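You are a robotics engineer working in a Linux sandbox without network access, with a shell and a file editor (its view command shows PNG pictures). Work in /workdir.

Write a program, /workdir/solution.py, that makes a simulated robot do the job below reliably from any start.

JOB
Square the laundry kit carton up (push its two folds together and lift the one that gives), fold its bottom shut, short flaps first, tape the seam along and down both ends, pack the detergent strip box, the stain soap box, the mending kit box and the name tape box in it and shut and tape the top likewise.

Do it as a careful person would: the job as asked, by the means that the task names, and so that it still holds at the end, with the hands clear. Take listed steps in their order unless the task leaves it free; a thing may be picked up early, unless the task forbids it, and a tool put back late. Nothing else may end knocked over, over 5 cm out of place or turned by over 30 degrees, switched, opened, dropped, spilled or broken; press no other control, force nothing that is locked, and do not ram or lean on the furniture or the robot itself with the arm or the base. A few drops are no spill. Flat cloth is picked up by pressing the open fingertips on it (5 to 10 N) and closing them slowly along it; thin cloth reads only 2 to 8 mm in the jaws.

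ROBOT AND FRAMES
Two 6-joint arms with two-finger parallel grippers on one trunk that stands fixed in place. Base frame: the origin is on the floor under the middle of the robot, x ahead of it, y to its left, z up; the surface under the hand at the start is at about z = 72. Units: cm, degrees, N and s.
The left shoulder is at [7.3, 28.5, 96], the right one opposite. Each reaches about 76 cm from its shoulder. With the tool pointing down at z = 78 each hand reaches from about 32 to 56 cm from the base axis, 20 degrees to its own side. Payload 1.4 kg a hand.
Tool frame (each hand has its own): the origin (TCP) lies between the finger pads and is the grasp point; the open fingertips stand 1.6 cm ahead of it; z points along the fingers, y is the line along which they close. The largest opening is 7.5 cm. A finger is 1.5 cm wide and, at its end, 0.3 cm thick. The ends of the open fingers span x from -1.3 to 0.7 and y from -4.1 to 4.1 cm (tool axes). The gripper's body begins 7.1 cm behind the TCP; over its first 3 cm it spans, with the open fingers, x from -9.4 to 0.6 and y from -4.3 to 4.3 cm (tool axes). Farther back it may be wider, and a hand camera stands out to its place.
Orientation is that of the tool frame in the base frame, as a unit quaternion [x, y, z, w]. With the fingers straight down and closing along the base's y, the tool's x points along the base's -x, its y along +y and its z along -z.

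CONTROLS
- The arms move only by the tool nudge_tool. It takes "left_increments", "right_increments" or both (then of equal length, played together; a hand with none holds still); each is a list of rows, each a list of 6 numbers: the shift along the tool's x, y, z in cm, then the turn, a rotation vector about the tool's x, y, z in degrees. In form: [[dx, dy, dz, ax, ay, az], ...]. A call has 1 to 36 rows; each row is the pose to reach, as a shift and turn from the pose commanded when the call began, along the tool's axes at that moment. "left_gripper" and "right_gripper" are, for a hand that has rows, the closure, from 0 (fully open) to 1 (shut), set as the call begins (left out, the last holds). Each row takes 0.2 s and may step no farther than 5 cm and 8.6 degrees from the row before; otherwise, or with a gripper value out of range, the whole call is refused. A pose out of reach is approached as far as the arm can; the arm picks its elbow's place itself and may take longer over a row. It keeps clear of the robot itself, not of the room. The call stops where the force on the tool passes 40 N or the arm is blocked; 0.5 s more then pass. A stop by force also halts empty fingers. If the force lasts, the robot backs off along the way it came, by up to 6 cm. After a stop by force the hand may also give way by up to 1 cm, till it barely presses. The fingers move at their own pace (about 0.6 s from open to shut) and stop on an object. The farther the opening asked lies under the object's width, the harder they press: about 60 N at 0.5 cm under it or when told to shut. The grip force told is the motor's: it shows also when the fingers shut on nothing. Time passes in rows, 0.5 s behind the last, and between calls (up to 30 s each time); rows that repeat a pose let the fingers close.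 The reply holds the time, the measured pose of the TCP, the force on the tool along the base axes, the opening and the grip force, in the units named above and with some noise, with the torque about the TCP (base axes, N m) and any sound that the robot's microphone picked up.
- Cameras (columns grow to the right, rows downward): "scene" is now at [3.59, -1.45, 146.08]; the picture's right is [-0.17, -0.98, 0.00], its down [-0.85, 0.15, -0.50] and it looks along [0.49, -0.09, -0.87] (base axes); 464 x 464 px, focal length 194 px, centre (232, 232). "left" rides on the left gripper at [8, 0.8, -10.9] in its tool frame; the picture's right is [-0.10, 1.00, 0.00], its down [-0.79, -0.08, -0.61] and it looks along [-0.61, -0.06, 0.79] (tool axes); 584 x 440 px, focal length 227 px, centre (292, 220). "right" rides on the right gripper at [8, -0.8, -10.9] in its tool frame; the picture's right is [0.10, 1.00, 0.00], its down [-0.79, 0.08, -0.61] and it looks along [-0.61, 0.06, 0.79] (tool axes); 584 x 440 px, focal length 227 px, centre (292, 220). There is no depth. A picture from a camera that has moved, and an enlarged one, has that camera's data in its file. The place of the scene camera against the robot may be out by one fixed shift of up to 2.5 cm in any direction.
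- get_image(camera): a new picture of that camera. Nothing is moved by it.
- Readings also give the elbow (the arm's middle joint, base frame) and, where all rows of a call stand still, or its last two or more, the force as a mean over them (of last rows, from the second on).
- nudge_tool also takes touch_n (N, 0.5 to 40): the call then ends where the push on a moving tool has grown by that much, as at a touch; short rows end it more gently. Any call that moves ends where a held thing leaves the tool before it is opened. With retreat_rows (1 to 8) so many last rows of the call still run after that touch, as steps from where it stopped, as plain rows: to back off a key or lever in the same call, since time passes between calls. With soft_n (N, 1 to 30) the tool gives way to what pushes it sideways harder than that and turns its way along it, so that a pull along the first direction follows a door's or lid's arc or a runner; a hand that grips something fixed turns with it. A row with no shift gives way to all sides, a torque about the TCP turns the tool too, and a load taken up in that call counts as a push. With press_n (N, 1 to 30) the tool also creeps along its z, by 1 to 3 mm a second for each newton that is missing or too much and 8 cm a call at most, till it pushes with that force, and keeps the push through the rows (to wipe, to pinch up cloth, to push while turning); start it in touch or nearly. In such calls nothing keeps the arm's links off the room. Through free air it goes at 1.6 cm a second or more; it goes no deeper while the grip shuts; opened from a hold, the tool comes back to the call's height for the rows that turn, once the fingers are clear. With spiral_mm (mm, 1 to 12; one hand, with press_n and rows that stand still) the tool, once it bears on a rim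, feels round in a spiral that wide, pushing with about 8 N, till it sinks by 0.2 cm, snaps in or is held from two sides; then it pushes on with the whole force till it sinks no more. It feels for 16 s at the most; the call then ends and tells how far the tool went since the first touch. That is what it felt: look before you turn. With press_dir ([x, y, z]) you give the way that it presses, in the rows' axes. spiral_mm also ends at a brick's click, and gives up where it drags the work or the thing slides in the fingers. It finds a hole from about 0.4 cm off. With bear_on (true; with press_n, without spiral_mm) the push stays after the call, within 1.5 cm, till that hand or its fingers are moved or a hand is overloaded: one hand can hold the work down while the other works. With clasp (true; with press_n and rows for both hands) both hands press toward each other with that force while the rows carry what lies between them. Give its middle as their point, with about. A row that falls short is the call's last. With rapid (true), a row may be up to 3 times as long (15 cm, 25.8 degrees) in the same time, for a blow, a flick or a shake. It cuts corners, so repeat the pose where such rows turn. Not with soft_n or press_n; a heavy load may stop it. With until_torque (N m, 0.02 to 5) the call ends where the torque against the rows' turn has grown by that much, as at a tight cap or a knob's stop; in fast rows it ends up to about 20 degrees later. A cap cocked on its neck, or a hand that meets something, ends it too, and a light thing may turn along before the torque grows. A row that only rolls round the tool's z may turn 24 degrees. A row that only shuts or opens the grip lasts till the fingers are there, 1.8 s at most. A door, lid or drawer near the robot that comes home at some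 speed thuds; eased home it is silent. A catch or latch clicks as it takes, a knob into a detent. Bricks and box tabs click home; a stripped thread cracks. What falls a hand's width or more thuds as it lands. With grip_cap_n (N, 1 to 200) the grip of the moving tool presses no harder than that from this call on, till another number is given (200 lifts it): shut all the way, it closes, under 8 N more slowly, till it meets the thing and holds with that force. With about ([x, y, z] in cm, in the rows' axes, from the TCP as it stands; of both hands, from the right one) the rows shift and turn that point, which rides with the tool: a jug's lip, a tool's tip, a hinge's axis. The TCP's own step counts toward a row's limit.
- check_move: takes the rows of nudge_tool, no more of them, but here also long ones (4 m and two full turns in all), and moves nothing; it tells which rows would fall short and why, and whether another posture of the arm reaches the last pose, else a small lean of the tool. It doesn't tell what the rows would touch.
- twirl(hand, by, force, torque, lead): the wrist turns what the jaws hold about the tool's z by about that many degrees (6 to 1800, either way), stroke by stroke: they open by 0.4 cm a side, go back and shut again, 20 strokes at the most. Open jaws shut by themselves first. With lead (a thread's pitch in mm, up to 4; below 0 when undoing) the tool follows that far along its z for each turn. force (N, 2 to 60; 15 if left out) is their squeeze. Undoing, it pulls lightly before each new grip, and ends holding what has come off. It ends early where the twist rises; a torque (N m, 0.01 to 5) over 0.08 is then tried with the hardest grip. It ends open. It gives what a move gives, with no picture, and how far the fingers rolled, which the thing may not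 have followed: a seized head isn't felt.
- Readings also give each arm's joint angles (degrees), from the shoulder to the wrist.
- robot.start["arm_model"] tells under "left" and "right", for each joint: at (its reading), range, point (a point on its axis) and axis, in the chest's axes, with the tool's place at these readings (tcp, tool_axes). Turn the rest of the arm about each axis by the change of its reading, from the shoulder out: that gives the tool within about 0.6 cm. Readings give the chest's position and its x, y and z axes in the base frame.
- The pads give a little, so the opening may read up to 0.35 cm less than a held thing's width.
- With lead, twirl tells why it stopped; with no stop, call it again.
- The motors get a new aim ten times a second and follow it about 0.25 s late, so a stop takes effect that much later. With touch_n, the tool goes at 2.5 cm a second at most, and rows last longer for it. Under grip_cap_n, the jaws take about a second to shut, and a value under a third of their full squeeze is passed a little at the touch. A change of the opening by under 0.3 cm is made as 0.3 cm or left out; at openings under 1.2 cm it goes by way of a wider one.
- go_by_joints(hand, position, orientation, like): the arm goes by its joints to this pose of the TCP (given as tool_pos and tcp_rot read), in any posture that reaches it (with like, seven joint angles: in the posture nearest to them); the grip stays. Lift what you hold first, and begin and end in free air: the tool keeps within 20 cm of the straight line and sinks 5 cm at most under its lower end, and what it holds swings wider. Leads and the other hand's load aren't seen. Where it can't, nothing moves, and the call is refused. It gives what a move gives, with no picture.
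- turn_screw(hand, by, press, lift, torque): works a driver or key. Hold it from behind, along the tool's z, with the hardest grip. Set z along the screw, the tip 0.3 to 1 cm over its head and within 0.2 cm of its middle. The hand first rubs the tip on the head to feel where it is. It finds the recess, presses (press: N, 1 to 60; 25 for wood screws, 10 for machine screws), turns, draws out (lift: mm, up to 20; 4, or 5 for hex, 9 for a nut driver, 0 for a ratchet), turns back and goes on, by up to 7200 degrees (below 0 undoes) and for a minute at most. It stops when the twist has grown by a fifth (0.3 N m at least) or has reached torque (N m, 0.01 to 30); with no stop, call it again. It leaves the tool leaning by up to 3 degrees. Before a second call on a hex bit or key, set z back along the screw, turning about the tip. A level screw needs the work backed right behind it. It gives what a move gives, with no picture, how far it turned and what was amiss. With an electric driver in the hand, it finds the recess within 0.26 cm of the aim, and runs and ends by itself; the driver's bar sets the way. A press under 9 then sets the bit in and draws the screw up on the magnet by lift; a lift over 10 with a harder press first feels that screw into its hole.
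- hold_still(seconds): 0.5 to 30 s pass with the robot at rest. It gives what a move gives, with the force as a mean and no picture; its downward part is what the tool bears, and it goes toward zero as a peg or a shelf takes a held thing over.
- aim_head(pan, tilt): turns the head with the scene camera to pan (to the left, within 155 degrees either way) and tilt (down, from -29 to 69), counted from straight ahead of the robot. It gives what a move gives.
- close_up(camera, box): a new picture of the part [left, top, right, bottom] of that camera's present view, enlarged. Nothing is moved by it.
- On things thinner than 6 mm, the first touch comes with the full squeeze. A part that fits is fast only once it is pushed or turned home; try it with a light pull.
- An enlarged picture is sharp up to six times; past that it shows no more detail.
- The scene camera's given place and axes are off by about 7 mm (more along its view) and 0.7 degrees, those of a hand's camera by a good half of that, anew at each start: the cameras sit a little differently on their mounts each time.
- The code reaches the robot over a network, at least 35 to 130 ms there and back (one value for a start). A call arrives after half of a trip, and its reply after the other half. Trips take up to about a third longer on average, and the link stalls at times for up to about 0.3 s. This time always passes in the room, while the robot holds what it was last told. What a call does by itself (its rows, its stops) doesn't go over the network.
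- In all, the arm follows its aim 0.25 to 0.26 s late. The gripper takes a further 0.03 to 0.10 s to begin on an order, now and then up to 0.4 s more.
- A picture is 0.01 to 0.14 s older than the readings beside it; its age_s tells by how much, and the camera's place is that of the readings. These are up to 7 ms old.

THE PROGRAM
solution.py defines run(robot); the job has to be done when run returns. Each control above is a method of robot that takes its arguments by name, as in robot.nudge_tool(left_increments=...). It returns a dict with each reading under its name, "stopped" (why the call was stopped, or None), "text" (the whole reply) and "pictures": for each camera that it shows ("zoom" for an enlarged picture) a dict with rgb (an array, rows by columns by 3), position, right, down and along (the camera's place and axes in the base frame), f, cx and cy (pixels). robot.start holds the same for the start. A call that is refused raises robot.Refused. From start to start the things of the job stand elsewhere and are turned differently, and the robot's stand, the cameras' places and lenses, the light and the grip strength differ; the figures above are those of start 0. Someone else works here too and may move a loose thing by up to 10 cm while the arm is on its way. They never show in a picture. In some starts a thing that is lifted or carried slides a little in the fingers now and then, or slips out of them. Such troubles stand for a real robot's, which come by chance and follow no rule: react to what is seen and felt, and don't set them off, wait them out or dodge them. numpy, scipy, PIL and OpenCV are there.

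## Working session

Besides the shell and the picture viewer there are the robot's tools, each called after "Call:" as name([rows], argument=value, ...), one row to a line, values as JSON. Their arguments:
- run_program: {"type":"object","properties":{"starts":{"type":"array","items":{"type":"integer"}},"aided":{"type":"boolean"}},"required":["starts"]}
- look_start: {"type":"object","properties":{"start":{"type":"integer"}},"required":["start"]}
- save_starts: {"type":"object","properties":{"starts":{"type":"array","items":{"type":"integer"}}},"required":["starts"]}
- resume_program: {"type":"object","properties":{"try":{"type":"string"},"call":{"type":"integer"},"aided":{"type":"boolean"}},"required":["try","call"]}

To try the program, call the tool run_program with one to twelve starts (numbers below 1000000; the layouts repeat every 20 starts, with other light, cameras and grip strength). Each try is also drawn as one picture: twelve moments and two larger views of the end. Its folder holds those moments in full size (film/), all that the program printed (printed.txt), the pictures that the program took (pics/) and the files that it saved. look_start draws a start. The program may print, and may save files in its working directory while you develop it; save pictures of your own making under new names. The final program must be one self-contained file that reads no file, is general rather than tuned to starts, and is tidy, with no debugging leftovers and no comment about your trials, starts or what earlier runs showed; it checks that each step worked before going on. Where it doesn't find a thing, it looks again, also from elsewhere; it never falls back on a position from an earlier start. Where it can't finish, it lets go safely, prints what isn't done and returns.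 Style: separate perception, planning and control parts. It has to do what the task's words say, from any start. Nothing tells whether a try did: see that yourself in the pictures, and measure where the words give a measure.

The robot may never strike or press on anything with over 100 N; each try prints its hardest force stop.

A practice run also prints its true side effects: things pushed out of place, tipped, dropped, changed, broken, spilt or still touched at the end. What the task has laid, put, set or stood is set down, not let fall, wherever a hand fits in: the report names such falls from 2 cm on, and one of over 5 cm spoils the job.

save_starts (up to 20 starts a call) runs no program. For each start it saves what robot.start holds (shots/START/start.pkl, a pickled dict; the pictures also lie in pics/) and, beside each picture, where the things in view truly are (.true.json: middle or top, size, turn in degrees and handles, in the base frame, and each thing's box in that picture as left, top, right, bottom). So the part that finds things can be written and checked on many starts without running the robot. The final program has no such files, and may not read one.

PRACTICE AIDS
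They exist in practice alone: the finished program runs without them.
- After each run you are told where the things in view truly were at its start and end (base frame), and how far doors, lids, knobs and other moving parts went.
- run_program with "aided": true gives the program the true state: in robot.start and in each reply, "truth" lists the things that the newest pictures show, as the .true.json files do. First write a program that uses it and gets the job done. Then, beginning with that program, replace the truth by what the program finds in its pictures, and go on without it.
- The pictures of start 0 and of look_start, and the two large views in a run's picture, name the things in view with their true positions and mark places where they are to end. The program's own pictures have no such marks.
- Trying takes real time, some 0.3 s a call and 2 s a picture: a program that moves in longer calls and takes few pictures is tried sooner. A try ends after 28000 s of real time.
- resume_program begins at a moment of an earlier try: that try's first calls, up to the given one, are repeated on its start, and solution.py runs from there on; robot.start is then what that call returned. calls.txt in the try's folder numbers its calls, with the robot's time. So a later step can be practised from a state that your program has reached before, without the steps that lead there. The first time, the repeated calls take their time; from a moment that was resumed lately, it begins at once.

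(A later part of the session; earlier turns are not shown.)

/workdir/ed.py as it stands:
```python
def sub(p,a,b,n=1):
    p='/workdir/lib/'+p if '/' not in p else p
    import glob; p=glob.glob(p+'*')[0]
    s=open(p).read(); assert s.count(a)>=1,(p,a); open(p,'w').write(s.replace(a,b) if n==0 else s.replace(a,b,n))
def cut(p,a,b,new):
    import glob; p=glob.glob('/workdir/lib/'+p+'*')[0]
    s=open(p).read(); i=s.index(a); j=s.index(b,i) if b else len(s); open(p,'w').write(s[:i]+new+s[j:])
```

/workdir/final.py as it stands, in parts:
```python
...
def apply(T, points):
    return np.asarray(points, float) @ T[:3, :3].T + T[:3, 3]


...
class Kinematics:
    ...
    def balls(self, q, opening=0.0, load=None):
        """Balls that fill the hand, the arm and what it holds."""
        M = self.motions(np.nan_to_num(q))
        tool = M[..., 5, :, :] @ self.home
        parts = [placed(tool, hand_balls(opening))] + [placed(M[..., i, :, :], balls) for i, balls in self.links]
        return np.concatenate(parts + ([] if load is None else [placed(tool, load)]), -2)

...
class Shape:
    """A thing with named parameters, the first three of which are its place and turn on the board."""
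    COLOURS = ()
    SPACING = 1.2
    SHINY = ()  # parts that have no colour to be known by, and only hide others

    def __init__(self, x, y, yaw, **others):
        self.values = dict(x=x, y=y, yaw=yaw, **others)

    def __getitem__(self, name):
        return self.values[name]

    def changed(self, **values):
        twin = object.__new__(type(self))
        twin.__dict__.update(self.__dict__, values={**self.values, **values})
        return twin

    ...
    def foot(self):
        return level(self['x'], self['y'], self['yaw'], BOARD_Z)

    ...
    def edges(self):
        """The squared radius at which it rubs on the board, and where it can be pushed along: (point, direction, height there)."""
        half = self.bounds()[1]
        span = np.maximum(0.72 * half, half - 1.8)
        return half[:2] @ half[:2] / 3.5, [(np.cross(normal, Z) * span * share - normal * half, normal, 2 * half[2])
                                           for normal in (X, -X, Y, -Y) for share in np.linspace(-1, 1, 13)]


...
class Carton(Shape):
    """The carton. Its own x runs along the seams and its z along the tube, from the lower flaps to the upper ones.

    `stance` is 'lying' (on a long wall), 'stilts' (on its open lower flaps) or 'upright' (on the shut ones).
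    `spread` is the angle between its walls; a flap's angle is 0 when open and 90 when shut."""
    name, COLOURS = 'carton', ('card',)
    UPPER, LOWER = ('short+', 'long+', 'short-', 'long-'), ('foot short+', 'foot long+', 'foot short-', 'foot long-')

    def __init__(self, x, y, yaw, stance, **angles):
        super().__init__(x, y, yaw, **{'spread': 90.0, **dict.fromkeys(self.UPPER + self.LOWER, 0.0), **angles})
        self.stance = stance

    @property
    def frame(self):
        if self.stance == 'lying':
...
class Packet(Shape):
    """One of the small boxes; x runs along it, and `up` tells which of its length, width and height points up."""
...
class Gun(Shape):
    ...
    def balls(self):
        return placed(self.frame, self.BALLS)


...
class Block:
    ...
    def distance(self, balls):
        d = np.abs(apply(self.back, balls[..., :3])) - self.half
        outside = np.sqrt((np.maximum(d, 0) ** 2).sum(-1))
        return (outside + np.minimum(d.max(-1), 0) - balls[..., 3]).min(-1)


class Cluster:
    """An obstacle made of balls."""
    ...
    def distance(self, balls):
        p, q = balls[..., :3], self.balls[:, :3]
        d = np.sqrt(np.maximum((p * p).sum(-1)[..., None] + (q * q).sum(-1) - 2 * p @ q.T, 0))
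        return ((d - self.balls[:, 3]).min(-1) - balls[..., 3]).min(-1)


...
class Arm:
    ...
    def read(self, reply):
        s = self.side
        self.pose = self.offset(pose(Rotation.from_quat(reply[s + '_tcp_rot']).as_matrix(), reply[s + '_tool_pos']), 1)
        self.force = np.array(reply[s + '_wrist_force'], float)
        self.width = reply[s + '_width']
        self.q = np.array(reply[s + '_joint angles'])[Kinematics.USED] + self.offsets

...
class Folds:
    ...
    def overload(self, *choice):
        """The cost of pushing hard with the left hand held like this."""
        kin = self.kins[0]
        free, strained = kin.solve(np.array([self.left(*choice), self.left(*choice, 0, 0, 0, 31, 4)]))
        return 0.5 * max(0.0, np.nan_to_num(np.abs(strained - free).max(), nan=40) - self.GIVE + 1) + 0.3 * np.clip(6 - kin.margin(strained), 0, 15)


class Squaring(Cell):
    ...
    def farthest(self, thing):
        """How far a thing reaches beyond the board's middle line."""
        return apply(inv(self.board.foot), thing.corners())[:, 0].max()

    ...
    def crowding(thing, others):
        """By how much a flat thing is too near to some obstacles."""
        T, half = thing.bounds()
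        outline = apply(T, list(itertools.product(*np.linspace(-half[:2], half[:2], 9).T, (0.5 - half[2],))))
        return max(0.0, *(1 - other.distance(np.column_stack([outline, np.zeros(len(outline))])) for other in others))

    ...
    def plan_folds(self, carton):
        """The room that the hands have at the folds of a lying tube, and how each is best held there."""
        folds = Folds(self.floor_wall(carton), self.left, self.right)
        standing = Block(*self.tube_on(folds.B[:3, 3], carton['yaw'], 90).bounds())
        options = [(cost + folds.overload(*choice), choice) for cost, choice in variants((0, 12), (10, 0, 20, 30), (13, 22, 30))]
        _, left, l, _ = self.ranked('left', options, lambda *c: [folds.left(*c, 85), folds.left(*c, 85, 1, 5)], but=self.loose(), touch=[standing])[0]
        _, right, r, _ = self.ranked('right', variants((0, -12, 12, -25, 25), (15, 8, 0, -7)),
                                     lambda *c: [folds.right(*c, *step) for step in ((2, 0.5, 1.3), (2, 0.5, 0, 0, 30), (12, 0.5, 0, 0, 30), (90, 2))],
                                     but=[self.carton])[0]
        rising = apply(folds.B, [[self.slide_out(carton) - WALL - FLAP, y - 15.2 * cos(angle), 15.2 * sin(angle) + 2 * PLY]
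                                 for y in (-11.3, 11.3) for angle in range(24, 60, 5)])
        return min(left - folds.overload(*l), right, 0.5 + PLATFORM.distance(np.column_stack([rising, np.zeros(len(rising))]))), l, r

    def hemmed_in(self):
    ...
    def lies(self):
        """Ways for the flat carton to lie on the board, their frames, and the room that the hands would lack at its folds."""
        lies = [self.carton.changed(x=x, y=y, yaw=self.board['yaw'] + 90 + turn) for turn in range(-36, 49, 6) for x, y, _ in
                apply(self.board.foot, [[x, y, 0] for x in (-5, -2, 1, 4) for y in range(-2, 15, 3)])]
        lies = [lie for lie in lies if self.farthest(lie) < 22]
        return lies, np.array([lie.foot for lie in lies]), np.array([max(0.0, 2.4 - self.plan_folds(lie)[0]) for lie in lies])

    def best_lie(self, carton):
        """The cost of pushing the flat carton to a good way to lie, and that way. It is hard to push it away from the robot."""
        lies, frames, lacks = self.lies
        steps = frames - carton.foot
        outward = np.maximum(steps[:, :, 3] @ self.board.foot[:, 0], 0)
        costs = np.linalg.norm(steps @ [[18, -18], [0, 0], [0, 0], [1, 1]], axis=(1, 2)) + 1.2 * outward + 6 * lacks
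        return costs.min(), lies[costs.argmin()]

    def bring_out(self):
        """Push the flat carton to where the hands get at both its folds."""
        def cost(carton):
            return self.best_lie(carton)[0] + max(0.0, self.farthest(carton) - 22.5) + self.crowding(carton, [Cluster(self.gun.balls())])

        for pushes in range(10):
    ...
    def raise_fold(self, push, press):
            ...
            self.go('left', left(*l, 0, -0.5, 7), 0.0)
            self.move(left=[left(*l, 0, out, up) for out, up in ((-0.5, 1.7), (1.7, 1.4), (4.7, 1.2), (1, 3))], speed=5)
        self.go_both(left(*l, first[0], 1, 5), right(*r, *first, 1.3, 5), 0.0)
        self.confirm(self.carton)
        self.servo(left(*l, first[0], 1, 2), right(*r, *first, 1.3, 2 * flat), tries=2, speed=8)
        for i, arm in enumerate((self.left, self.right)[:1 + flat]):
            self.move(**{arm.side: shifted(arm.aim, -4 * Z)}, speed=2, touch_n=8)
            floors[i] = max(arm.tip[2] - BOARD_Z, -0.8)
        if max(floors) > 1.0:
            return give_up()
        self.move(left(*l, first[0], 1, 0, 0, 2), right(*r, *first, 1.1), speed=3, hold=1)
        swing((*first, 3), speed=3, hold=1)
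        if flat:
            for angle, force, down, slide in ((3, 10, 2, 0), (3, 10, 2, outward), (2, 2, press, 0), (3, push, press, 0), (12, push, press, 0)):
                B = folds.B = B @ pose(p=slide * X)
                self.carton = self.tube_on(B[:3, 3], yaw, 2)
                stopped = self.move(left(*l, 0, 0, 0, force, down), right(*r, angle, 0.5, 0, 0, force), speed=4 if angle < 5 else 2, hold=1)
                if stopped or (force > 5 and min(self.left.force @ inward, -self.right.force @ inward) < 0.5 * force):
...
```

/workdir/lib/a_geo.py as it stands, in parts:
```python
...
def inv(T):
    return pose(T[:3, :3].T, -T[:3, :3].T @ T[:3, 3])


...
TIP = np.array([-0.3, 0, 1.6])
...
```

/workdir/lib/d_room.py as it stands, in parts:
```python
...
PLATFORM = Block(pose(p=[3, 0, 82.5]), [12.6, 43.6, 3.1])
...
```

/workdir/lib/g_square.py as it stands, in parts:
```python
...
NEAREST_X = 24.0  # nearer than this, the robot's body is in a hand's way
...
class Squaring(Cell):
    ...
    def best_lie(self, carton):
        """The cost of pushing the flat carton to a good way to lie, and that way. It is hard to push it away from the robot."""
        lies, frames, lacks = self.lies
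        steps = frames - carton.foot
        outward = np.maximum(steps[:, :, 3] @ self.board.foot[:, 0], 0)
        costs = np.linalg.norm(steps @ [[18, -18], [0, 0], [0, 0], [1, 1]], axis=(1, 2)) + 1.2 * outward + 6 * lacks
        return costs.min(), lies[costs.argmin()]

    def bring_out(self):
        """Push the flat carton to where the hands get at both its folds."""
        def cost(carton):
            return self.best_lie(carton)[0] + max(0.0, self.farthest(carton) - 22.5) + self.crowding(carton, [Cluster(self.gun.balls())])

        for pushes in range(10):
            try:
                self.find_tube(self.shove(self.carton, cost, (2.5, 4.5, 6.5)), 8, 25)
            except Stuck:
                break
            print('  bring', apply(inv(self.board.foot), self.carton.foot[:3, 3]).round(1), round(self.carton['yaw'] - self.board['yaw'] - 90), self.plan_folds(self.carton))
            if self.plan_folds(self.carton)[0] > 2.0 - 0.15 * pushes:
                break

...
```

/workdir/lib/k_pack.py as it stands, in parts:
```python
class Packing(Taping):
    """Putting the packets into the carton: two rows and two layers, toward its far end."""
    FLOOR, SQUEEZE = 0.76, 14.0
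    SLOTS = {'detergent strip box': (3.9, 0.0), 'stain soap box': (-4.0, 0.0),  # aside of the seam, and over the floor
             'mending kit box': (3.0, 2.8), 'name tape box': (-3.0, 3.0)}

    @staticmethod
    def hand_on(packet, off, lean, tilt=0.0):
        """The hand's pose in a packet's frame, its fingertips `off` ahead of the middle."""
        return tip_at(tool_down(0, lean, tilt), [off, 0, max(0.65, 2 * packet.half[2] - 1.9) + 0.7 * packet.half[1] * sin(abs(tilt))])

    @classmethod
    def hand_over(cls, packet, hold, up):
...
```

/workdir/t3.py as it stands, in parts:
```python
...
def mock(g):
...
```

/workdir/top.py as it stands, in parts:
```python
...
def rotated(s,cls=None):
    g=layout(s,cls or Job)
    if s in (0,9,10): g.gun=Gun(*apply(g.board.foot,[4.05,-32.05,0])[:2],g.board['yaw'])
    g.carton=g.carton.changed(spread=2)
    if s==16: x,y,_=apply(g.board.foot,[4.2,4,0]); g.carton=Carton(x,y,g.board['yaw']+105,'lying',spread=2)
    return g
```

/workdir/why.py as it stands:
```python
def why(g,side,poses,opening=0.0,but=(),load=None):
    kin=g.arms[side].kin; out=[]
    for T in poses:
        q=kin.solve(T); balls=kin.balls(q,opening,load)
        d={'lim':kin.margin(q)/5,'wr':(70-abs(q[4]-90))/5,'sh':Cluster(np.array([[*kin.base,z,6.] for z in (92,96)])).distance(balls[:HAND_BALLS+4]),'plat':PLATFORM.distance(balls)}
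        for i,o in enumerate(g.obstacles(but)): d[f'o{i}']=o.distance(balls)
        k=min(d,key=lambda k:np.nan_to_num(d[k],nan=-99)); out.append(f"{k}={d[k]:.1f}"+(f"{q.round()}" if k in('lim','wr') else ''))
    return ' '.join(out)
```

```bash
cd /workdir; cat > e1.py <<'EOF'
from ed import *
sub('b_',"""    SHINY = ()  # parts that have no colour to be known by, and only hide others
""","""    SHINY = ()  # parts that have no colour to be known by, and only hide others
    RUBBING = 0.29  # the squared radius at which it rubs on the board, as a share of its corners'
""")
sub('b_',"return half[:2] @ half[:2] / 3.5, [(np.cross(normal, Z) * span * share - normal * half, normal, 2 * half[2])\n                                           for",
         "return self.RUBBING * half[:2] @ half[:2], [(np.cross(normal, Z) * span * share - normal * half, normal, 2 * half[2])\n                                                    for")
sub('b_',"    name, COLOURS = 'carton', ('card',)\n","    name, COLOURS, RUBBING = 'carton', ('card',), 0.16\n")
sub('g_',"""        return min(left - folds.overload(*l), right, 0.5 + PLATFORM.distance(np.column_stack([rising, np.zeros(len(rising))]))), l, r
""","""        footing = 16.0 - abs(apply(inv(self.board.foot) @ folds.B, 12.3 * Y)[0])  # the left fingertip stands on the board
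        return min(left - folds.overload(*l), right, footing, 0.5 + PLATFORM.distance(np.column_stack([rising, np.zeros(len(rising))]))), l, r
""")
sub('g_',"for x in (-5, -2, 1, 4) for y in range(-2, 15, 3)","for x in (-7, -4.5, -2, 1, 4) for y in range(-2, 15, 3)")
sub('g_',"for turn in range(-36, 49, 6) for x","for turn in range(-36, 43, 6) for x")
sub('g_',"        if max(floors) > 1.0:\n","        print('  floors', np.round(floors, 2))\n        if max(floors) > 1.0:\n")
EOF
python3 e1.py; ./mkj; cat > t4.py <<'EOF'
exec(open('t3.py').read().split('def dry')[0])
g=rotated(0); mock(g); g.home=g.gun
g.packets['mending kit box']=Packet(44,2.5,-58,'mending kit box'); g.packets['detergent strip box']=Packet(57.3,-18,90,'detergent strip box')
lies,fr,lacks=g.lies
for x in (-7,-4.5,-2,1):
    print(x,[ (int(round(apply(inv(g.board.foot),l.foot[:3,3])[1])),round(l['yaw']-g.board['yaw']-90)) for l,k in zip(lies,lacks) if k<0.6 and abs(apply(inv(g.board.foot),l.foot[:3,3])[0]-x)<.1])
shove=g.shove
def real(thing,cost,lengths):
    got=[]; g.stroke=lambda side,t,way:got.append(way)
    m=shove(thing,cost,lengths); a,b=(apply(inv(thing.foot),apply(got[0][i],TIP)) for i in (4,6))
    d=inv(thing.foot)@m.foot; t=m['yaw']-thing['yaw']
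    x,y,_=apply(thing.foot,d[:3,3]*np.array([1-0.35*min(abs(t)/15,1),1,1])+[0,0.06*t,0])
    return thing.changed(x=x,y=y,yaw=thing['yaw']+1.05*t)
g.shove=real
for bx,by,t in ((-1,1,0),(-1.5,0.5,-2),(-1.9,0.9,7),(-4.3,0.3,13)):
    x,y,_=apply(g.board.foot,[bx,by,0]); g.carton=Carton(x,y,g.board['yaw']+90+t,'lying',spread=2); print('--',bx,by,t); g.bring_out()
EOF
time python3 t4.py | cut -c1-230
```

```text
-7 []
-4.5 [(10, 24), (13, 24)]
-2 [(13, 18), (10, 24), (13, 24), (7, 30), (10, 30), (13, 30), (7, 36), (10, 36), (13, 36)]
1 [(13, 6), (13, 12), (10, 18), (13, 18), (10, 24), (13, 24), (7, 30), (10, 30), (13, 30)]
-- -1 1 0
  shove carto right 0.5 [-18.6 -11.    0. ] 6.5 [-90.  10. -45.] 16.6 8.9
  bring [-2.7  2.7  0. ] 21 (np.float64(-0.9734752382320924), (0, 10, 13), (0, -7))
  shove carto right 1.4 [-18.6  -0.    0. ] 6.5 [-36.  22. 180.] 10.2 2.9
  bring [-5.   8.7  0. ] 21 (np.float64(0.7453275828816757), (0, 10, 22), (-25, -7))
  shove carto right -0.1 [ 0.  12.8  0. ] 4.5 [  5.  10. 180.] 2.9 2.1
  bring [-0.8 10.4  0. ] 21 (np.float64(2.4801837728313085), (0, 10, 22), (-12, -7))
-- -1.5 0.5 -2
  shove carto right 4.0 [ 11.2 -12.8   0. ] 6.5 [47. 10.  2.] 17.7 14.2
  bring [-5.2  0.3  0. ] 19 (np.float64(-2.414907266964202), (0, 10, 13), (0, -7))
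  shove carto right 1.5 [-18.6  -7.3   0. ] 2.5 [ 52.  10. 180.] 14.8 13.5
  bring [-6.2  1.3  0. ] 27 (np.float64(-0.9480372586001167), (0, 10, 13), (0, -7))
  shove carto right 1.4 [-18.6  -1.8   0. ] 2.5 [-35.  22. 180.] 14.6 13.9
  bring [-7.4  3.2  0. ] 31 (np.float64(-1.4864761234679733), (0, 10, 13), (0, -7))
  shove carto right 0.3 [-18.6   1.8  -0. ] 2.5 [-30.  34. 180.] 14.4 13.9
  bring [-8.3  5.2  0. ] 27 (np.float64(-1.4251060511379592), (0, 10, 13), (0, -7))
  shove carto left -0.4 [16.8 12.8  0. ] 4.5 [-17.  10. 180.] 13.4 11.9
  bring [-6.8  5.9  0. ] 15 (np.float64(-2.501255594444653), (0, 10, 22), (0, -7))
  shove carto right 1.9 [-18.6  -5.5   0. ] 2.5 [-23.  22. 180.] 10.5 8.7
  bring [-7.7  7.3  0. ] 22 (np.float64(-0.809549283312424), (0, 10, 22), (0, -7))
  shove carto left 1.1 [14.  12.8  0. ] 2.5 [-104.   34.  180.] 9.8 9.4
  bring [-6.6  7.7  0. ] 15 (np.float64(-1.414530500536025), (0, 10, 22), (0, -7))
  shove carto right 3.8 [-18.6 -11.    0. ] 2.5 [-67.  10. -22.] 8.6 6.9
  bring [-7.3  8.4  0. ] 23 (np.float64(-0.8095584358346344), (0, 10, 22), (0, -7))
  shove carto left 0.9 [11.2 12.8  0. ] 2.5 [-106.   34.  180.] 8.0 7.4
  bring [-6.   8.9  0. ] 15 (np.float64(-0.8096760298862933), (0, 10, 22), (0, -7))
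  shove carto right 4.0 [-18.6 -11.    0. ] 2.5 [ 70.  10. -20.] 6.7 4.8
  bring [-6.7  9.5  0. ] 23 (np.float64(0.5715240882031865), (0, 10, 22), (-25, -7))
-- -1.9 0.9 7
  shove carto right 1.0 [-18.6 -11.    0. ] 6.5 [48. 10.  3.] 14.9 7.6
  bring [-3.8  2.4  0. ] 28 (np.float64(-0.8093090771225946), (0, 10, 13), (0, -7))
  shove carto right 1.1 [-18.6   1.8  -0. ] 6.5 [-36.  22. 180.] 10.3 6.3
  bring [-5.4  7.3  0. ] 20 (np.float64(-0.8095247039111826), (0, 10, 22), (0, -7))
  shove carto right 2.6 [-18.6  -1.8   0. ] 2.5 [-20.  22. 180.] 5.5 4.7
  bring [-6.4  9.3  0. ] 23 (np.float64(0.6564073470292786), (0, 10, 22), (-25, -7))
  shove carto left 1.1 [ 8.4 12.7  0. ] 2.5 [-108.   34.  180.] 5.1 4.7
  bring [-4.7  9.9  0. ] 15 (np.float64(0.5615657656543169), (0, 10, 22), (-25, -7))
  shove carto right 3.6 [18.6 11.   0. ] 2.5 [51. 10. 51.] 4.3 1.6
  bring [-4.8  9.   0. ] 23 (np.float64(1.371055430137889), (0, 10, 22), (-25, -7))
  shove carto right -0.1 [ 0.  12.8  0. ] 2.5 [  4.  10. 180.] 1.9 1.5
  bring [-2.5 10.   0. ] 23 (np.float64(2.511691932462708), (0, 10, 22), (-25, -7))
-- -4.3 0.3 13
  shove carto right 1.5 [-18.6  -9.1   0. ] 4.5 [ 49.  10. 180.] 14.6 11.6
  bring [-5.7  1.5  0. ] 28 (np.float64(-0.9033669046585668), (0, 10, 13), (0, -7))
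  shove carto right 0.9 [-18.6  -0.    0. ] 4.5 [-36.  22. 180.] 13.8 12.2
  bring [-7.8  5.5  0. ] 28 (np.float64(-1.142278465177192), (0, 10, 13), (0, -7))
  shove carto left -0.2 [16.8 12.7  0. ] 4.5 [-17.  10. 180.] 12.2 10.6
  bring [-6.3  6.2  0. ] 15 (np.float64(-1.751992558477532), (0, 10, 22), (0, -7))
  shove carto right 1.7 [-18.6  -5.5   0. ] 2.5 [-68.  10. 180.] 9.2 7.4
  bring [-7.2  7.5  0. ] 23 (np.float64(-0.8095330193440617), (0, 10, 13), (0, -7))
  shove carto left 1.4 [14.  12.8  0. ] 2.5 [-104.   34.  180.] 8.5 8.1
  bring [-6.1  7.9  0. ] 15 (np.float64(-0.8096380773663328), (0, 10, 22), (0, -7))
  shove carto right 4.0 [-18.6 -11.    0. ] 2.5 [ 68.  10. -22.] 7.3 5.6
  bring [-6.9  8.6  0. ] 23 (np.float64(0.04369442058935902), (0, 10, 22), (-25, -7))
  shove carto left 1.2 [11.2 12.8  0. ] 2.5 [-106.   34.  180.] 6.7 6.2
  bring [-5.5  9.1  0. ] 15 (np.float64(-0.8096580015457733), (0, 10, 22), (0, -7))
  shove carto right 4.0 [-18.6 -11.    0. ] 2.5 [ 70.  10. -20.] 5.5 3.6
  bring [-6.3  9.8  0. ] 24 (np.float64(1.1150033370959527), (0, 10, 22), (-25, -7))
real	1m30.644s
user	1m30.579s
sys	0m0.112s
```

```bash
cd /workdir; sed -i 's/+ 1.2 \* outward + 6 \* lacks/+ 2.0 * outward + 6 * lacks/; s/for pushes in range(10):/for pushes in range(12):/; s/> 2.0 - 0.15 \* pushes:/> 2.0 - 0.12 * pushes:/' lib/g_square.py; ./mkj; sed -i 's/((-1,1,0),(-1.5,0.5,-2),(-1.9,0.9,7),(-4.3,0.3,13))/((-1,1,0),(-1.5,0.5,-2),(-1.2,0.6,-1))/' t4.py; time python3 t4.py | cut -c1-100 | tail -n +5
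```

```text
-- -1 1 0
  shove carto right 0.5 [-18.6 -11.    0. ] 6.5 [-90.  10. -45.] 16.6 8.9
  bring [-2.7  2.7  0. ] 21 (np.float64(-0.9734752382320924), (0, 10, 13), (0, -7))
  shove carto right 1.4 [-18.6  -0.    0. ] 6.5 [-36.  22. 180.] 10.7 3.4
  bring [-5.   8.7  0. ] 21 (np.float64(0.7453275828816757), (0, 10, 22), (-25, -7))
  shove carto right -0.1 [ 0.  12.8  0. ] 4.5 [  5.  10. 180.] 3.4 2.1
  bring [-0.8 10.4  0. ] 21 (np.float64(2.4801837728313085), (0, 10, 22), (-12, -7))
-- -1.5 0.5 -2
  shove carto right 4.0 [ 11.2 -12.8   0. ] 6.5 [47. 10.  2.] 17.7 14.2
  bring [-5.2  0.3  0. ] 19 (np.float64(-2.414907266964202), (0, 10, 13), (0, -7))
  shove carto right 1.5 [-18.6  -7.3   0. ] 2.5 [ 52.  10. 180.] 15.3 14.6
  bring [-6.2  1.3  0. ] 27 (np.float64(-0.9480372586001167), (0, 10, 13), (0, -7))
  shove carto right -0.3 [-18.6   1.8  -0. ] 2.5 [  6.  10. 180.] 15.9 15.4
  bring [-7.   3.4  0. ] 24 (np.float64(-0.8094167090950919), (0, 10, 13), (0, -7))
  shove carto left -0.2 [16.8 12.8  0. ] 4.5 [-18.  10. 180.] 14.9 13.6
  bring [-5.4  4.   0. ] 12 (np.float64(-2.4943972695721426), (0, 10, 22), (12, -7))
  shove carto right 2.3 [-18.6  -9.1   0. ] 4.5 [ 58.  10. 180.] 11.9 9.1
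  bring [-6.8  5.3  0. ] 27 (np.float64(-0.8094244125155996), (0, 10, 13), (0, -7))
  shove carto left -0.0 [16.8 12.8  0. ] 4.5 [-106.   34.  180.] 12.1 10.4
  bring [-5.2  6.   0. ] 14 (np.float64(-1.3346127604559983), (0, 10, 22), (0, -7))
  shove carto right 1.7 [-18.6  -5.5   0. ] 2.5 [-70.  10. 180.] 8.7 6.5
  bring [-6.1  7.3  0. ] 21 (np.float64(-0.8095204092004906), (0, 10, 22), (0, -7))
  shove carto left 1.3 [11.2 12.7  0. ] 2.5 [-107.   34.  180.] 7.8 7.1
  bring [-4.7  7.8  0. ] 13 (np.float64(-0.8096296093797151), (0, 10, 22), (0, -7))
  shove carto right 3.6 [-18.6  -9.1   0. ] 2.5 [-68.  10. -23.] 6.2 3.3
  bring [-5.5  8.6  0. ] 22 (np.float64(0.47490234808558296), (0, 10, 22), (-25, -7))
  shove carto right -0.2 [ 0.  12.8  0. ] 4.5 [  6.  10. 180.] 4.7 1.5
  bring [-1.3 10.3  0. ] 22 (np.float64(2.511711243873088), (0, 10, 22), (-12, -7))
-- -1.2 0.6 -1
  shove carto right 0.0 [-18.6 -11.    0. ] 6.5 [-92.  10. -47.] 17.3 9.5
  bring [-2.8  2.3  0. ] 20 (np.float64(-1.2034153907814922), (0, 10, 13), (0, -7))
  shove carto right 0.9 [-18.6  -0.    0. ] 6.5 [-37.  22. 180.] 11.2 4.1
  bring [-5.1  8.4  0. ] 20 (np.float64(0.3272880980467494), (0, 10, 22), (-25, -7))
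  shove carto right -0.1 [ 0.  12.7  0. ] 4.5 [  5.  10. 180.] 4.1 2.3
  bring [-0.9 10.   0. ] 20 (np.float64(2.184228117262043), (0, 10, 22), (-12, -7))
real	0m56.925s
user	0m57.035s
sys	0m0.057s
```

```bash
cd /workdir; cat > e1.py <<'EOF'
from ed import *
sub('g_',"+ 2.0 * outward + 6 * lacks","+ 1.2 * outward + 6 * lacks")
sub('g_',"""            return self.best_lie(carton)[0] + max(0.0, self.farthest(carton) - 22.5) + self.crowding(carton, [Cluster(self.gun.balls())])
""","""            astray = max(0.0, self.farthest(carton) - 22.5) + max(0.0, NEAREST_X + 7 - carton['x'])
            return self.best_lie(carton)[0] + astray + self.crowding(carton, [Cluster(self.gun.balls())])
""")
EOF
python3 e1.py; ./mkj; sed -i 's/((-1,1,0),(-1.5,0.5,-2),(-1.2,0.6,-1))/((-1.5,0.5,-2),(-1.2,0.6,-1))/' t4.py; python3 t4.py | cut -c1-100 | tail -n +5
```

```text
-- -1.5 0.5 -2
  shove carto right 0.1 [-18.6  -7.3   0. ] 4.5 [ -2.  10. 180.] 20.3 11.8
  bring [-2.6  2.4  0. ] 13 (np.float64(-0.998800967773958), (0, 10, 22), (0, -7))
  shove carto right 0.5 [-18.6  -1.8   0. ] 6.5 [-38.  22. 180.] 14.3 2.8
  bring [-4.6  7.1  0. ] 21 (np.float64(-0.019858575785776766), (0, 10, 22), (-25, -7))
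  shove carto right 2.4 [-18.6  -1.8   0. ] 2.5 [-66.  10. 180.] 4.4 3.0
  bring [-5.6  9.1  0. ] 24 (np.float64(1.20504368536497), (0, 10, 13), (-25, -7))
  shove carto left 0.0 [ 5.6 12.8  0. ] 2.5 [-112.   34.  180.] 3.5 3.1
  bring [-3.6  9.9  0. ] 17 (np.float64(1.2281097088984314), (0, 10, 22), (-25, -7))
  shove carto right 1.6 [ 11.2 -12.8   0. ] 2.5 [63. 22. 18.] 3.4 0.7
  bring [-4.9  9.4  0. ] 25 (np.float64(2.020739436271917), (0, 10, 13), (-25, -7))
-- -1.2 0.6 -1
  shove carto right 0.0 [-18.6 -11.    0. ] 6.5 [-92.  10. -47.] 19.7 10.3
  bring [-2.8  2.3  0. ] 20 (np.float64(-1.2034153907814922), (0, 10, 13), (0, -7))
  shove carto right 0.9 [-18.6  -0.    0. ] 6.5 [-37.  22. 180.] 13.3 3.6
  bring [-5.1  8.4  0. ] 20 (np.float64(0.3272880980467494), (0, 10, 22), (-25, -7))
  shove carto right -0.1 [ 0.  12.7  0. ] 4.5 [  5.  10. 180.] 3.6 2.3
  bring [-0.9 10.   0. ] 20 (np.float64(2.184228117262043), (0, 10, 22), (-12, -7))
```

Call:
run_program(starts=[20,40], aided=true)

```text
start 20: the program ran to its end; ended at 3260 s after 1680 calls; force stops 0; side effects: none; picture: runs/148_start20/film.png
truly, at the start (base frame, cm): laundry kit carton middle [34.5, -21.4, 73.1], turned -137.0 degrees; detergent strip box middle [51.0, -18.0, 74.3], turned -47.0 degrees; laundry kit carton inside top [31.5, -18.1, 80.7], turned -137.0 degrees; stain soap box middle [59.0, -6.1, 74.4], turned 102.0 degrees; mending kit box middle [43.9, -6.5, 74.0], turned 53.0 degrees; name tape box middle [51.1, 6.4, 74.1], turned 61.0 degrees; laundry kit carton left bottom flap middle [31.3, -12.8, 73.7], turned to 0.0 degrees (shut 90.0, open 0.0); laundry kit carton front bottom flap middle [28.4, -14.9, 73.1], turned to 0.0 degrees (shut 90.0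, open 0.0); laundry kit carton back wall middle [23.6, -31.6, 74.0], turned to 178.0 degrees (shut 90.0, open 0.0); black work board middle [29.0, -27.9, 72.4], turned -137.0 degrees; laundry kit carton back top flap middle [29.7, -38.1, 74.0], turned to 0.0 degrees (shut 90.0, open 0.0); laundry kit carton back bottom flap middle [17.5, -25.2, 74.0], turned to 0.0 degrees (shut 90.0, open 0.0); laundry kit carton left wall middle [37.1, -19.0, 73.7], turned to 2.0 degrees (shut 90.0, open 0.0); laundry kit carton front top flap middle [40.6, -27.8, 73.1], turned to 0.0 degrees (shut 90.0, open 0.0); laundry kit carton left top flap middle [42.9, -25.1, 73.7], turned to 0.0 degrees (shut 90.0, open 0.0); carton leaflet middle [55.5, -48.4, 85.3], turned -142.0 degrees
truly, at the end (base frame, cm): laundry kit carton middle [39.7, -10.4, 78.1], turned -38.0 degrees; detergent strip box middle [57.5, -17.7, 74.3], turned 92.0 degrees; laundry kit carton inside top [35.0, -16.4, 73.7], turned -38.0 degrees; stain soap box middle [60.0, -6.0, 74.4], turned 94.0 degrees; mending kit box middle [46.6, 8.1, 74.0], turned 144.0 degrees; name tape box middle [55.1, 10.6, 73.9], turned 34.0 degrees; laundry kit carton left top flap middle [24.5, -8.2, 86.1], turned to -30.6 degrees (shut 90.0, open 0.0); laundry kit carton back top flap middle [29.4, -22.7, 87.0], turned to -11.3 degrees (shut 90.0, open 0.0); laundry kit carton left wall middle [25.9, -9.4, 78.2], turned to 91.9 degrees (shut 90.0, open 0.0); laundry kit carton front top flap middle [40.2, -9.7, 86.9], turned to -11.6 degrees (shut 90.0, open 0.0); laundry kit carton back wall middle [29.9, -22.2, 78.2], turned to 88.1 degrees (shut 90.0, open 0.0); laundry kit carton left bottom flap middle [28.9, -11.9,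 73.5], turned to 89.7 degrees (shut 90.0, open 0.0); laundry kit carton back bottom flap middle [32.2, -19.2, 73.1], turned to 89.7 degrees (shut 90.0, open 0.0); laundry kit carton front bottom flap middle [37.3, -13.4, 73.1], turned to 89.8 degrees (shut 90.0, open 0.0); laundry kit carton right top flap middle [45.1, -24.3, 86.2], turned to -29.6 degrees (shut 90.0, open 0.0); black work board middle [29.1, -27.9, 72.4], turned -137.0 degrees
truly, parts that move: laundry kit carton left bottom flap turns from 90 (shut) to 0 (open) degrees: 0 at the start, 0 to 148 on the way, 89.7 at the end; laundry kit carton front bottom flap turns from 90 (shut) to 0 (open) degrees: 0 at the start, -36.1 to 90.6 on the way, 89.8 at the end; laundry kit carton back wall turns from 90 (shut) to 0 (open) degrees: 178 at the start, 45.7 to 178 on the way, 88.1 at the end; laundry kit carton back top flap turns from 90 (shut) to 0 (open) degrees: 0 at the start, -39.1 to 1.3 on the way, -11.3 at the end; laundry kit carton back bottom flap turns from 90 (shut) to 0 (open) degrees: 0 at the start, -36.2 to 90.4 on the way, 89.7 at the end; laundry kit carton left wall turns from 90 (shut) to 0 (open) degrees: 2 at the start, 2 to 134.3 on the way, 91.9 at the end; laundry kit carton front top flap turns from 90 (shut) to 0 (open) degrees: 0 at the start, -39 to 2.5 on the way, -11.6 at the end; laundry kit carton left top flap turns from 90 (shut) to 0 (open) degrees: 0 at the start, -58.2 to 6.6 on the way, -30.6 at the end
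#1679 3258s pack 35,-16,78/-39 Bt=-11 Ft=-12 | 34,-17/-40 90,-29,-19,-29,-20 
Stopped: it went wrong too often. Not done: pack the four boxes; fold the top shut; tape the top; put the tape gun back.

start 40: the program ran to its end; ended at 2774 s after 1551 calls; force stops 1, the hardest at 47 N; side effects: none; picture: runs/148_start40/film.png
truly, at the start (base frame, cm): detergent strip box middle [51.0, -18.0, 74.3], turned -47.0 degrees; laundry kit carton inside top [31.5, -18.1, 80.7], turned -137.0 degrees; stain soap box middle [59.0, -6.1, 74.4], turned 102.0 degrees; mending kit box middle [43.9, -6.5, 74.0], turned 53.0 degrees; name tape box middle [51.1, 6.4, 74.1], turned 61.0 degrees; laundry kit carton left bottom flap middle [31.3, -12.8, 73.7], turned to 0.0 degrees (shut 90.0, open 0.0); laundry kit carton back wall middle [23.6, -31.6, 74.0], turned to 178.0 degrees (shut 90.0, open 0.0); black work board middle [29.0, -27.9, 72.4], turned -137.0 degrees; laundry kit carton front bottom flap middle [28.4, -14.9, 73.1], turned to 0.0 degrees (shut 90.0, open 0.0); laundry kit carton back top flap middle [29.7, -38.1, 74.0], turned to 0.0 degrees (shut 90.0, open 0.0); laundry kit carton back bottom flap middle [17.5, -25.2, 74.0], turned to 0.0 degrees (shut 90.0, open 0.0); laundry kit carton left wall middle [37.1, -19.0, 73.7], turned to 2.0 degrees (shut 90.0, open 0.0); laundry kit carton front top flap middle [40.6, -27.8, 73.1], turned to 0.0 degrees (shut 90.0, open 0.0); laundry kit carton left top flap middle [42.9, -25.2, 73.7], turned to 0.0 degrees (shut 90.0, open 0.0); carton leaflet middle [55.5, -48.5, 85.3], turned -142.0 degrees; red tape gun middle [5.2, -50.7, 75.8], turned -47.0 degrees
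truly, at the end (base frame, cm): laundry kit carton middle [39.6, -10.3, 78.2], turned -38.0 degrees; detergent strip box middle [57.5, -18.1, 74.3], turned 33.0 degrees; laundry kit carton inside top [34.9, -16.3, 73.7], turned -38.0 degrees; stain soap box middle [59.1, -6.1, 74.4], turned 101.0 degrees; mending kit box middle [45.8, 6.0, 74.0], turned 131.0 degrees; laundry kit carton back top flap middle [30.1, -23.4, 86.9], turned to -12.4 degrees (shut 90.0, open 0.0); laundry kit carton front top flap middle [39.6, -10.2, 87.1], turned to -1.9 degrees (shut 90.0, open 0.0); laundry kit carton left top flap middle [24.6, -8.5, 86.1], turned to -31.8 degrees (shut 90.0, open 0.0); laundry kit carton back wall middle [30.6, -22.8, 78.1], turned to 92.6 degrees (shut 90.0, open 0.0); laundry kit carton left wall middle [26.3, -9.6, 78.2], turned to 87.4 degrees (shut 90.0, open 0.0); laundry kit carton right top flap middle [45.6, -24.7, 86.0], turned to -33.7 degrees (shut 90.0, open 0.0); black work board middle [29.1, -27.9, 72.4], turned -137.0 degrees; laundry kit carton back bottom flap middle [33.0, -19.7, 73.1], turned to 89.8 degrees (shut 90.0, open 0.0); laundry kit carton right wall middle [43.9, -23.5, 78.2], turned to 87.4 degrees (shut 90.0, open 0.0); laundry kit carton left bottom flap middle [29.4, -11.8, 73.5], turned to 89.7 degrees (shut 90.0, open 0.0); laundry kit carton front bottom flap middle [37.2, -13.3, 73.1], turned to 89.7 degrees (shut 90.0, open 0.0)
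truly, parts that move: laundry kit carton left bottom flap turns from 90 (shut) to 0 (open) degrees: 0 at the start, 0 to 149 on the way, 89.7 at the end; laundry kit carton back wall turns from 90 (shut) to 0 (open) degrees: 178 at the start, 45.7 to 178 on the way, 92.6 at the end; laundry kit carton front bottom flap turns from 90 (shut) to 0 (open) degrees: 0 at the start, -35.2 to 90.7 on the way, 89.7 at the end; laundry kit carton back top flap turns from 90 (shut) to 0 (open) degrees: 0 at the start, -43.6 to 2.5 on the way, -12.4 at the end; laundry kit carton back bottom flap turns from 90 (shut) to 0 (open) degrees: 0 at the start, -43.6 to 90.5 on the way, 89.8 at the end; laundry kit carton left wall turns from 90 (shut) to 0 (open) degrees: 2 at the start, 2 to 134.4 on the way, 87.4 at the end; laundry kit carton front top flap turns from 90 (shut) to 0 (open) degrees: 0 at the start, -33.4 to 5 on the way, -1.9 at the end; laundry kit carton left top flap turns from 90 (shut) to 0 (open) degrees: 0 at the start, -58.7 to 2.2 on the way, -31.8 at the end
#1550 2772s pack 35,-17,78/-37 Bt=-12 Ft=-2 | 35,-17/-39 90,-35,-12,-31,-24 
Stopped: it went wrong too often. Not done: pack the four boxes; fold the top shut; tape the top; put the tape gun back.
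```

```bash
cd /workdir; for s in 20 40; do echo == $s; grep -v "^  stroke\|^-\?[0-9]\|edge\|lid\|confirm\|pinch\|push [12]0\? \|^\[\|width\|hold \|inside" runs/148_start$s/log.txt | cut -c1-125 | head -75; done
```

```text
== 20
#25 61s begin | 28,-27/41 2,0,0,0,0 
  relay mendi left 0.9 ((0, 0.0), -2.6, 6, 8) [ 44.   2. -60.]
  relay deter right 1.0 ((0, 0.0), 0, 0, -8) [ 57. -19.  90.]
  shove carto right -0.2 [-18.6  -7.3   0. ] 4.5 [ -4.  10. 180.] 20.4 11.9
  bring [-1.9  2.2  0. ] 12 (np.float64(-2.2600268115166866), (0, 10, 22), (0, -7))
  shove carto right 1.7 [-18.6 -11.    0. ] 6.5 [49. 10.  4.] 15.9 10.7
  bring [-3.4  1.9  0. ] 36 (np.float64(-2.0853639516359124), (0, 10, 13), (0, -7))
  shove carto right 1.4 [-18.6  -0.    0. ] 6.5 [ 53.  10. 180.] 17.5 16.2
  bring [-7.1  6.4  0. ] 36 (np.float64(-2.8098611677746845), (0, 10, 13), (-25, -7))
  shove carto right 1.7 [-18.6   1.8  -0. ] 4.5 [-22.  22. 180.] 17.8 16.8
  bring [-8.9 10.   0. ] 28 (np.float64(-2.357653063562214), (0, 10, 13), (0, -7))
  shove carto left 1.0 [16.8 12.8  0. ] 4.5 [-100.   34.  180.] 14.7 11.9
  bring [-8.1 10.3  0. ] 18 (np.float64(-0.8572802059124343), (0, 10, 22), (-12, -7))
  shove carto right 1.4 [ 8.4 12.8  0. ] 2.5 [ 58.  22. 180.] 12.1 10.5
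  bring [-7.1 10.3  0. ] 11 (np.float64(-1.6174738569761966), (0, 10, 22), (0, -7))
  shove carto right 4.0 [-18.6 -10.9   0. ] 4.5 [ 71.  10. 180.] 11.0 8.5
  bring [-8.  10.3  0. ] 24 (np.float64(-0.8085073305562276), (0, 10, 22), (0, -7))
  shove carto right 1.9 [14.  12.8  0. ] 2.5 [ 60.  22. 180.] 11.2 9.6
  bring [-7.4 10.2  0. ] 19 (np.float64(-0.8085250245218731), (0, 10, 22), (0, -7))
  shove carto right 1.6 [ 8.4 12.7  0. ] 2.5 [ 57.  22. 180.] 10.1 9.1
  bring [-6.4 10.5  0. ] 13 (np.float64(-0.9155220921262861), (0, 10, 22), (0, -7))
  shove carto right 4.0 [-18.6  -9.1   0. ] 2.5 [ 72.  10. 180.] 9.0 6.8
  bring [-6.9 10.9  0. ] 17 (np.float64(-0.8084467943829623), (0, 10, 22), (0, -7))
  shove carto right 4.0 [-18.6 -11.    0. ] 2.5 [ 73.  10. -17.] 8.4 7.5
  bring [-7.4 10.8  0. ] 23 (np.float64(-0.05479312182335572), (0, 10, 22), (-25, -7))
  shove carto right 1.9 [11.2 12.8  0. ] 2.5 [ 58.  22. 180.] 8.6 7.7
  bring [-6.7 10.8  0. ] 17 (np.float64(-0.8084437885793563), (0, 10, 22), (0, -7))
#255 484s clear_ | 31,-16/58 2,0,0,0,0 
  shove carto right 4.0 [-18.6 -11.    0. ] 2.5 [ 73.  10. -17.] 7.8 7.0
  bring [-7.2 10.9  0. ] 23 (np.float64(0.07039207369399647), (0, 10, 22), (-25, -7))
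  shove carto right 2.2 [11.2 12.8  0. ] 2.5 [ 58.  22. 180.] 8.1 7.4
  bring [-6.5 10.9  0. ] 17 (np.float64(-0.8084302027191683), (0, 10, 22), (0, -7))
  shove carto right 4.0 [-18.6 -11.    0. ] 2.5 [ 73.  10. -17.] 7.5 6.6
  bring [-7. 11.  0.] 23 (np.float64(0.24501613311317239), (0, 10, 22), (-25, -7))
  shove carto right 2.3 [11.2 12.8  0. ] 2.5 [ 58.  22. 180.] 7.6 6.9
  bring [-6.4 11.1  0. ] 18 (np.float64(-0.18746135374389739), (0, 10, 22), (-25, -7))
  shove carto right 4.0 [-18.6 -11.    0. ] 2.5 [ 73.  10. -17.] 6.9 6.3
  bring [-6.8 11.   0. ] 24 (np.float64(0.42007937003730667), (0, 10, 22), (-25, -7))
  shove carto right 2.3 [11.2 12.8  0. ] 2.5 [ 58.  22. 180.] 7.1 6.4
  bring [-6.1 11.   0. ] 17 (np.float64(-0.8084071098366821), (0, 10, 22), (0, -7))
  shove carto right 4.0 [-18.6 -11.    0. ] 2.5 [ 72.  10. -18.] 6.6 5.4
  bring [-6.6 11.   0. ] 23 (np.float64(0.4906767275589361), (0, 10, 22), (-25, -7))
  shove carto right 1.4 [ 8.4 12.8  0. ] 2.5 [ 57.  22. 180.] 6.6 5.6
  bring [-5.6 11.3  0. ] 17 (np.float64(0.15237446317426317), (0, 10, 22), (-25, -7))
  shove carto right 4.0 [-18.6 -11.    0. ] 2.5 [ 72.  10. -18.] 5.6 4.2
  bring [-6.2 11.2  0. ] 23 (np.float64(0.870981046680863), (0, 10, 22), (-25, -7))
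  shove carto right 1.9 [ 8.4 12.8  0. ] 2.5 [ 56.  22. 180.] 5.4 4.8
  bring [-5.4 11.4  0. ] 17 (np.float64(0.3720783912675436), (0, 10, 22), (-25, -7))
  shove carto right 4.0 [-18.6 -11.    0. ] 2.5 [ 72.  10. -18.] 5.0 3.4
  bring [-5.7 11.9  0. ] 21 (np.float64(1.140549944424298), (0, 10, 22), (-25, -7))
  folds 1.1 (0, 10, 22) (-25, -7)
  floors [-0.17 -0.34]
  folds 2.3 (0, 10, 22) (-12, -7)
  floors [-0.17 -0.43]
  push 29 -0.03 [13. 26. 13.] [-11. -25.   1.]
  push 29 -0.04 [14. 26. 14.] [-10. -21.   2.]
!! limit left [  7.  63.  40.  80.  54. -19.]
#480 L p=45.6,11.9,85.7 c=45.6,11.9,85.7 F=-2,-1,-0 Lw=101  STOP in row 12 (left hand): the arm was blocked (forearm on somet
#492 917s square 40,-10,81/64 Lw=91 | 40,-10/61 91,0,0,0,0 
  stand right 3.1 [ 3. 50. -1. 30.] [-80.  34. -17.] 0.4
#511 959s stand 34,-16,86/16 Bb=-8 | 34,-17/14 91,0,0,0,0 
#561 L p=28.3,-14.4,91.5 c=29.3,-14.6,90.9 F=-3,2,2 R p=39.3,-18.5,91.4 c=39.3,-18.5,91.4 F=3,-0,3 Bb=-18 Fb=-18 Lb=77 Rb=79 
  shorts [ 3. -2.  0.] [-4.  1.  1.] -5.4 None
#592 1122s <lambd 34,-16,86/-11 Bb=53 Fb=53 Lb=90 Rb=98 | 34,-16/-13 90,90,51,90,54 
  plan gun_place right 0.1 (<<run_path>.Gun object at 0x7f0e283bca10>,)
  tape 34 -17 -58 2.9 [  2. -54. -25.   0.   0.]
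  gun (0, 0, 1) [  6. -53. -48.   0.   0.] -0.6 0 [  5. -52. -19.   0.   0.] [0 0 1]
  shove tape  right 1.2 [0.  5.4 0. ] 3 [-77.  22. 180.] 11.1 8.0
  gun (0, 0, 1) [  5. -54. -50.   0.   0.] 0.2 0 [  2. -54. -25.   0.   0.] [0 0 1]
the tape does not lie as it should; trying again
  taped 9 9
#735 1424s tape_e 34,-16,86/-54 Bb=90 Fb=90 | 34,-16/-57 90,90,90,90,90 rip snap
  taped 9 9
#812 1587s tape_e 35,-17,86/-54 | 35,-18/-57 90,90,90,90,90 rip snap
  pair 0.8 ((0, 55, 40, 0.6), (-90, 35, 0, 0.6))
== 40
#25 57s begin 29,-26,73/53 | 28,-27/41 2,0,0,0,0 
  relay mendi left 0.3 ((0, 0.0), -2.6, -6, 8) [ 45.   2. -60.]
  relay deter right 1.0 ((0, 0.0), 0, 36, -8) [ 57. -19.  30.]
  shove carto right 0.0 [-18.6  -7.3   0. ] 4.5 [ -3.  10. 180.] 19.4 10.9
  bring [-2.4  2.1  0. ] 15 (np.float64(-2.00897230179036), (0, 10, 22), (0, -7))
  shove carto right 0.3 [-18.6  -1.8   0. ] 6.5 [-41.  22. 180.] 15.1 7.1
  bring [-5.2  7.4  0. ] 26 (np.float64(-0.1321509094670461), (0, 10, 13), (-25, -7))
  shove carto right 2.2 [-18.6  -0.    0. ] 2.5 [-21.  22. 180.] 9.6 7.7
  bring [-6.3  9.1  0. ] 26 (np.float64(0.35758492564930466), (0, 10, 13), (-25, -7))
  shove carto right 2.2 [14.  12.8  0. ] 2.5 [ 58.  22. 180.] 8.3 7.2
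  bring [-6.5  8.6  0. ] 18 (np.float64(-0.8661994910949955), (0, 10, 22), (0, -7))
  shove carto right 2.3 [-18.6  -3.7   0. ] 2.5 [-17.  22. 180.] 10.4 8.5
  bring [-7.1  9.7  0. ] 23 (np.float64(-0.8153840856202692), (0, 10, 22), (0, -7))
  shove carto right 2.0 [11.2 12.8  0. ] 2.5 [ 58.  22. 180.] 9.2 8.3
  bring [-6.4  9.8  0. ] 16 (np.float64(-0.814973943845817), (0, 10, 22), (0, -7))
  shove carto right 4.0 [-18.6  -7.3   0. ] 2.5 [ 73.  10. 180.] 8.7 7.1
  bring [-6.4 10.6  0. ] 20 (np.float64(0.23144458167120718), (0, 10, 22), (-25, -7))
  shove carto right 1.3 [ 5.6 12.8  0. ] 2.5 [ 54.  22. 180.] 6.9 5.7
  bring [-5.4 10.5  0. ] 16 (np.float64(-0.2056776475229607), (0, 10, 22), (-25, -7))
  shove carto right 4.0 [-18.6  -7.3   0. ] 2.5 [ 73.  10. 180.] 6.3 4.1
  bring [-6.3 10.9  0. ] 21 (np.float64(0.5100888325368309), (0, 10, 22), (-25, -7))
  shove carto right 1.5 [ 5.6 12.8  0. ] 2.5 [ 54.  22. 180.] 6.3 5.3
  bring [-5.2 10.9  0. ] 16 (np.float64(0.43183257093808103), (0, 10, 22), (-25, -7))
  shove carto right 4.0 [-18.6  -7.3   0. ] 2.5 [ 28.  10. 180.] 5.4 3.4
  bring [-5.9 11.4  0. ] 20 (np.float64(0.968067906687059), (0, 10, 22), (-25, -7))
#247 429s clear_ | 33,-16/61 3,0,0,0,0 
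  shove carto right -0.1 [-2.8 12.8  0. ] 4.5 [  5.  10. 180.] 5.2 1.1
  bring [-2.5 12.4  0. ] 26 (np.float64(2.5164792225441124), (0, 10, 22), (-12, -7))
  folds 2.5 (0, 10, 22) (-12, -7)
  floors [-0.34  0.26]
  push 27 -0.08 [11. 29. 15.] [ -8. -23.   1.]
  push 27 -0.08 [11. 29. 15.] [ -6. -20.   2.]
!! limit left [  7.  62.  40.  78.  54. -13.]
#300 546s square 39,-10,81/65 Lw=91 | 39,-10/63 91,0,0,0,0 
  stand right 3.1 [ 3. 50. -1. 30.] [-80.  35. -17.] 0.4
#319 588s stand 35,-16,86/16 Bb=-8 Lw=88 | 35,-16/15 91,0,0,0,0 
#366 L p=29.1,-14.9,91.5 c=30.4,-15.2,91.5 F=-3,2,3 R p=39.1,-18.8,91.6 c=39.1,-18.8,91.6 F=2,0,3 Bb=-22 Fb=-17 Lb=88 Rb=77  
  shorts [ 2. -3.  1.] [-6.  1.  6.] -5.1 None
#395 738s <lambd 35,-15,86/-9 Bb=53 Fb=54 Lb=90 Lw=91 Rb=100 | 35,-16/-11 90,90,52,90,54 
  plan gun_place right 0.1 (<<run_path>.Gun object at 0x7f448169cad0>,)
  tape 35 -17 -58 2.9 [  3. -54. -25.   0.   0.]
  gun (0, 0, 1) [  6. -53. -48.   0.   0.] -0.3 0 [  3. -54. -25.   0.   0.] [0 0 1]
the tape gun was not gripped; trying again
  fit tape g 0.43 2 (0.375, -0.927, 0)
  fit tape g 0.33 2 (0.115, 0.993, 0)
  fit tape g 0.33 2 (0.115, 0.993, 0)
  fit tape g 0.33 2 (0.115, 0.993, 0)
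  fit tape g 0.28 2 (0.115, 0.993, 0)
  fit tape g 0.3 2 (-0.76, -0.65, 0)
  gun (0, 0, 1) [  7. -53. -46.   0.   0.] -0.2 0 [  3. -54. -25.   0.   0.] [0 0 1]
the tape gun was not gripped; trying again
  fit tape g 0.45 2 (0.375, -0.927, 0)
  fit tape g 0.27 2 (0.115, 0.993, 0)
  fit tape g 0.32 2 (-0.76, -0.65, 0)
  fit tape g 0.48 4 (0, 0, -1)
  fit tape g 0.49 4 (0, 0, -1)
  fit tape g 0.49 4 (0, 0, -1)
  fit tape g 0.46 4 (0, 0, -1)
  fit tape g 0.5 4 (0, 0, -1)
  fit tape g 0.5 4 (0, 0, -1)
  fit tape g 0.5 4 (0, 0, -1)
  fit tape g 0.46 4 (0, 0, -1)
  fit tape g 0.36 4 (0.375, -0.927, 0)
  fit tape g 0.39 4 (0.115, 0.993, 0)
  fit tape g 0.26 4 (-0.76, -0.65, 0)
  gun (0, 0, 1) [  6. -53. -46.   0.   0.] -0.4 0 [  3. -54. -25.   0.   0.] [0 0 1]
the tape gun was not gripped; trying again
  gun (0, 0, 1) [  6. -53. -44.   0.   0.] -0.9 0 [  7. -59. 191.   0.   0.] [0 0 1]
  shove tape  right 1.9 [1.9 5.1 0. ] 3 [-76.  22. 180.] 10.6 10.1
  gun (0, 0, 1) [  4. -54. -45.   0.   0.] 1.3 0 [  3. -54. -25.   0.   0.] [0 0 1]
the tape gun was not gripped; trying again
  fit tape g 0.31 2 (0.375, -0.927, 0)
  fit tape g 0.28 2 (0.115, 0.993, 0)
  fit tape g 0.27 2 (-0.76, -0.65, 0)
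  gun (0, 0, 1) [  4. -54. -45.   0.   0.] 0.8 0 [  3. -54. -25.   0.   0.] [0 0 1]
```

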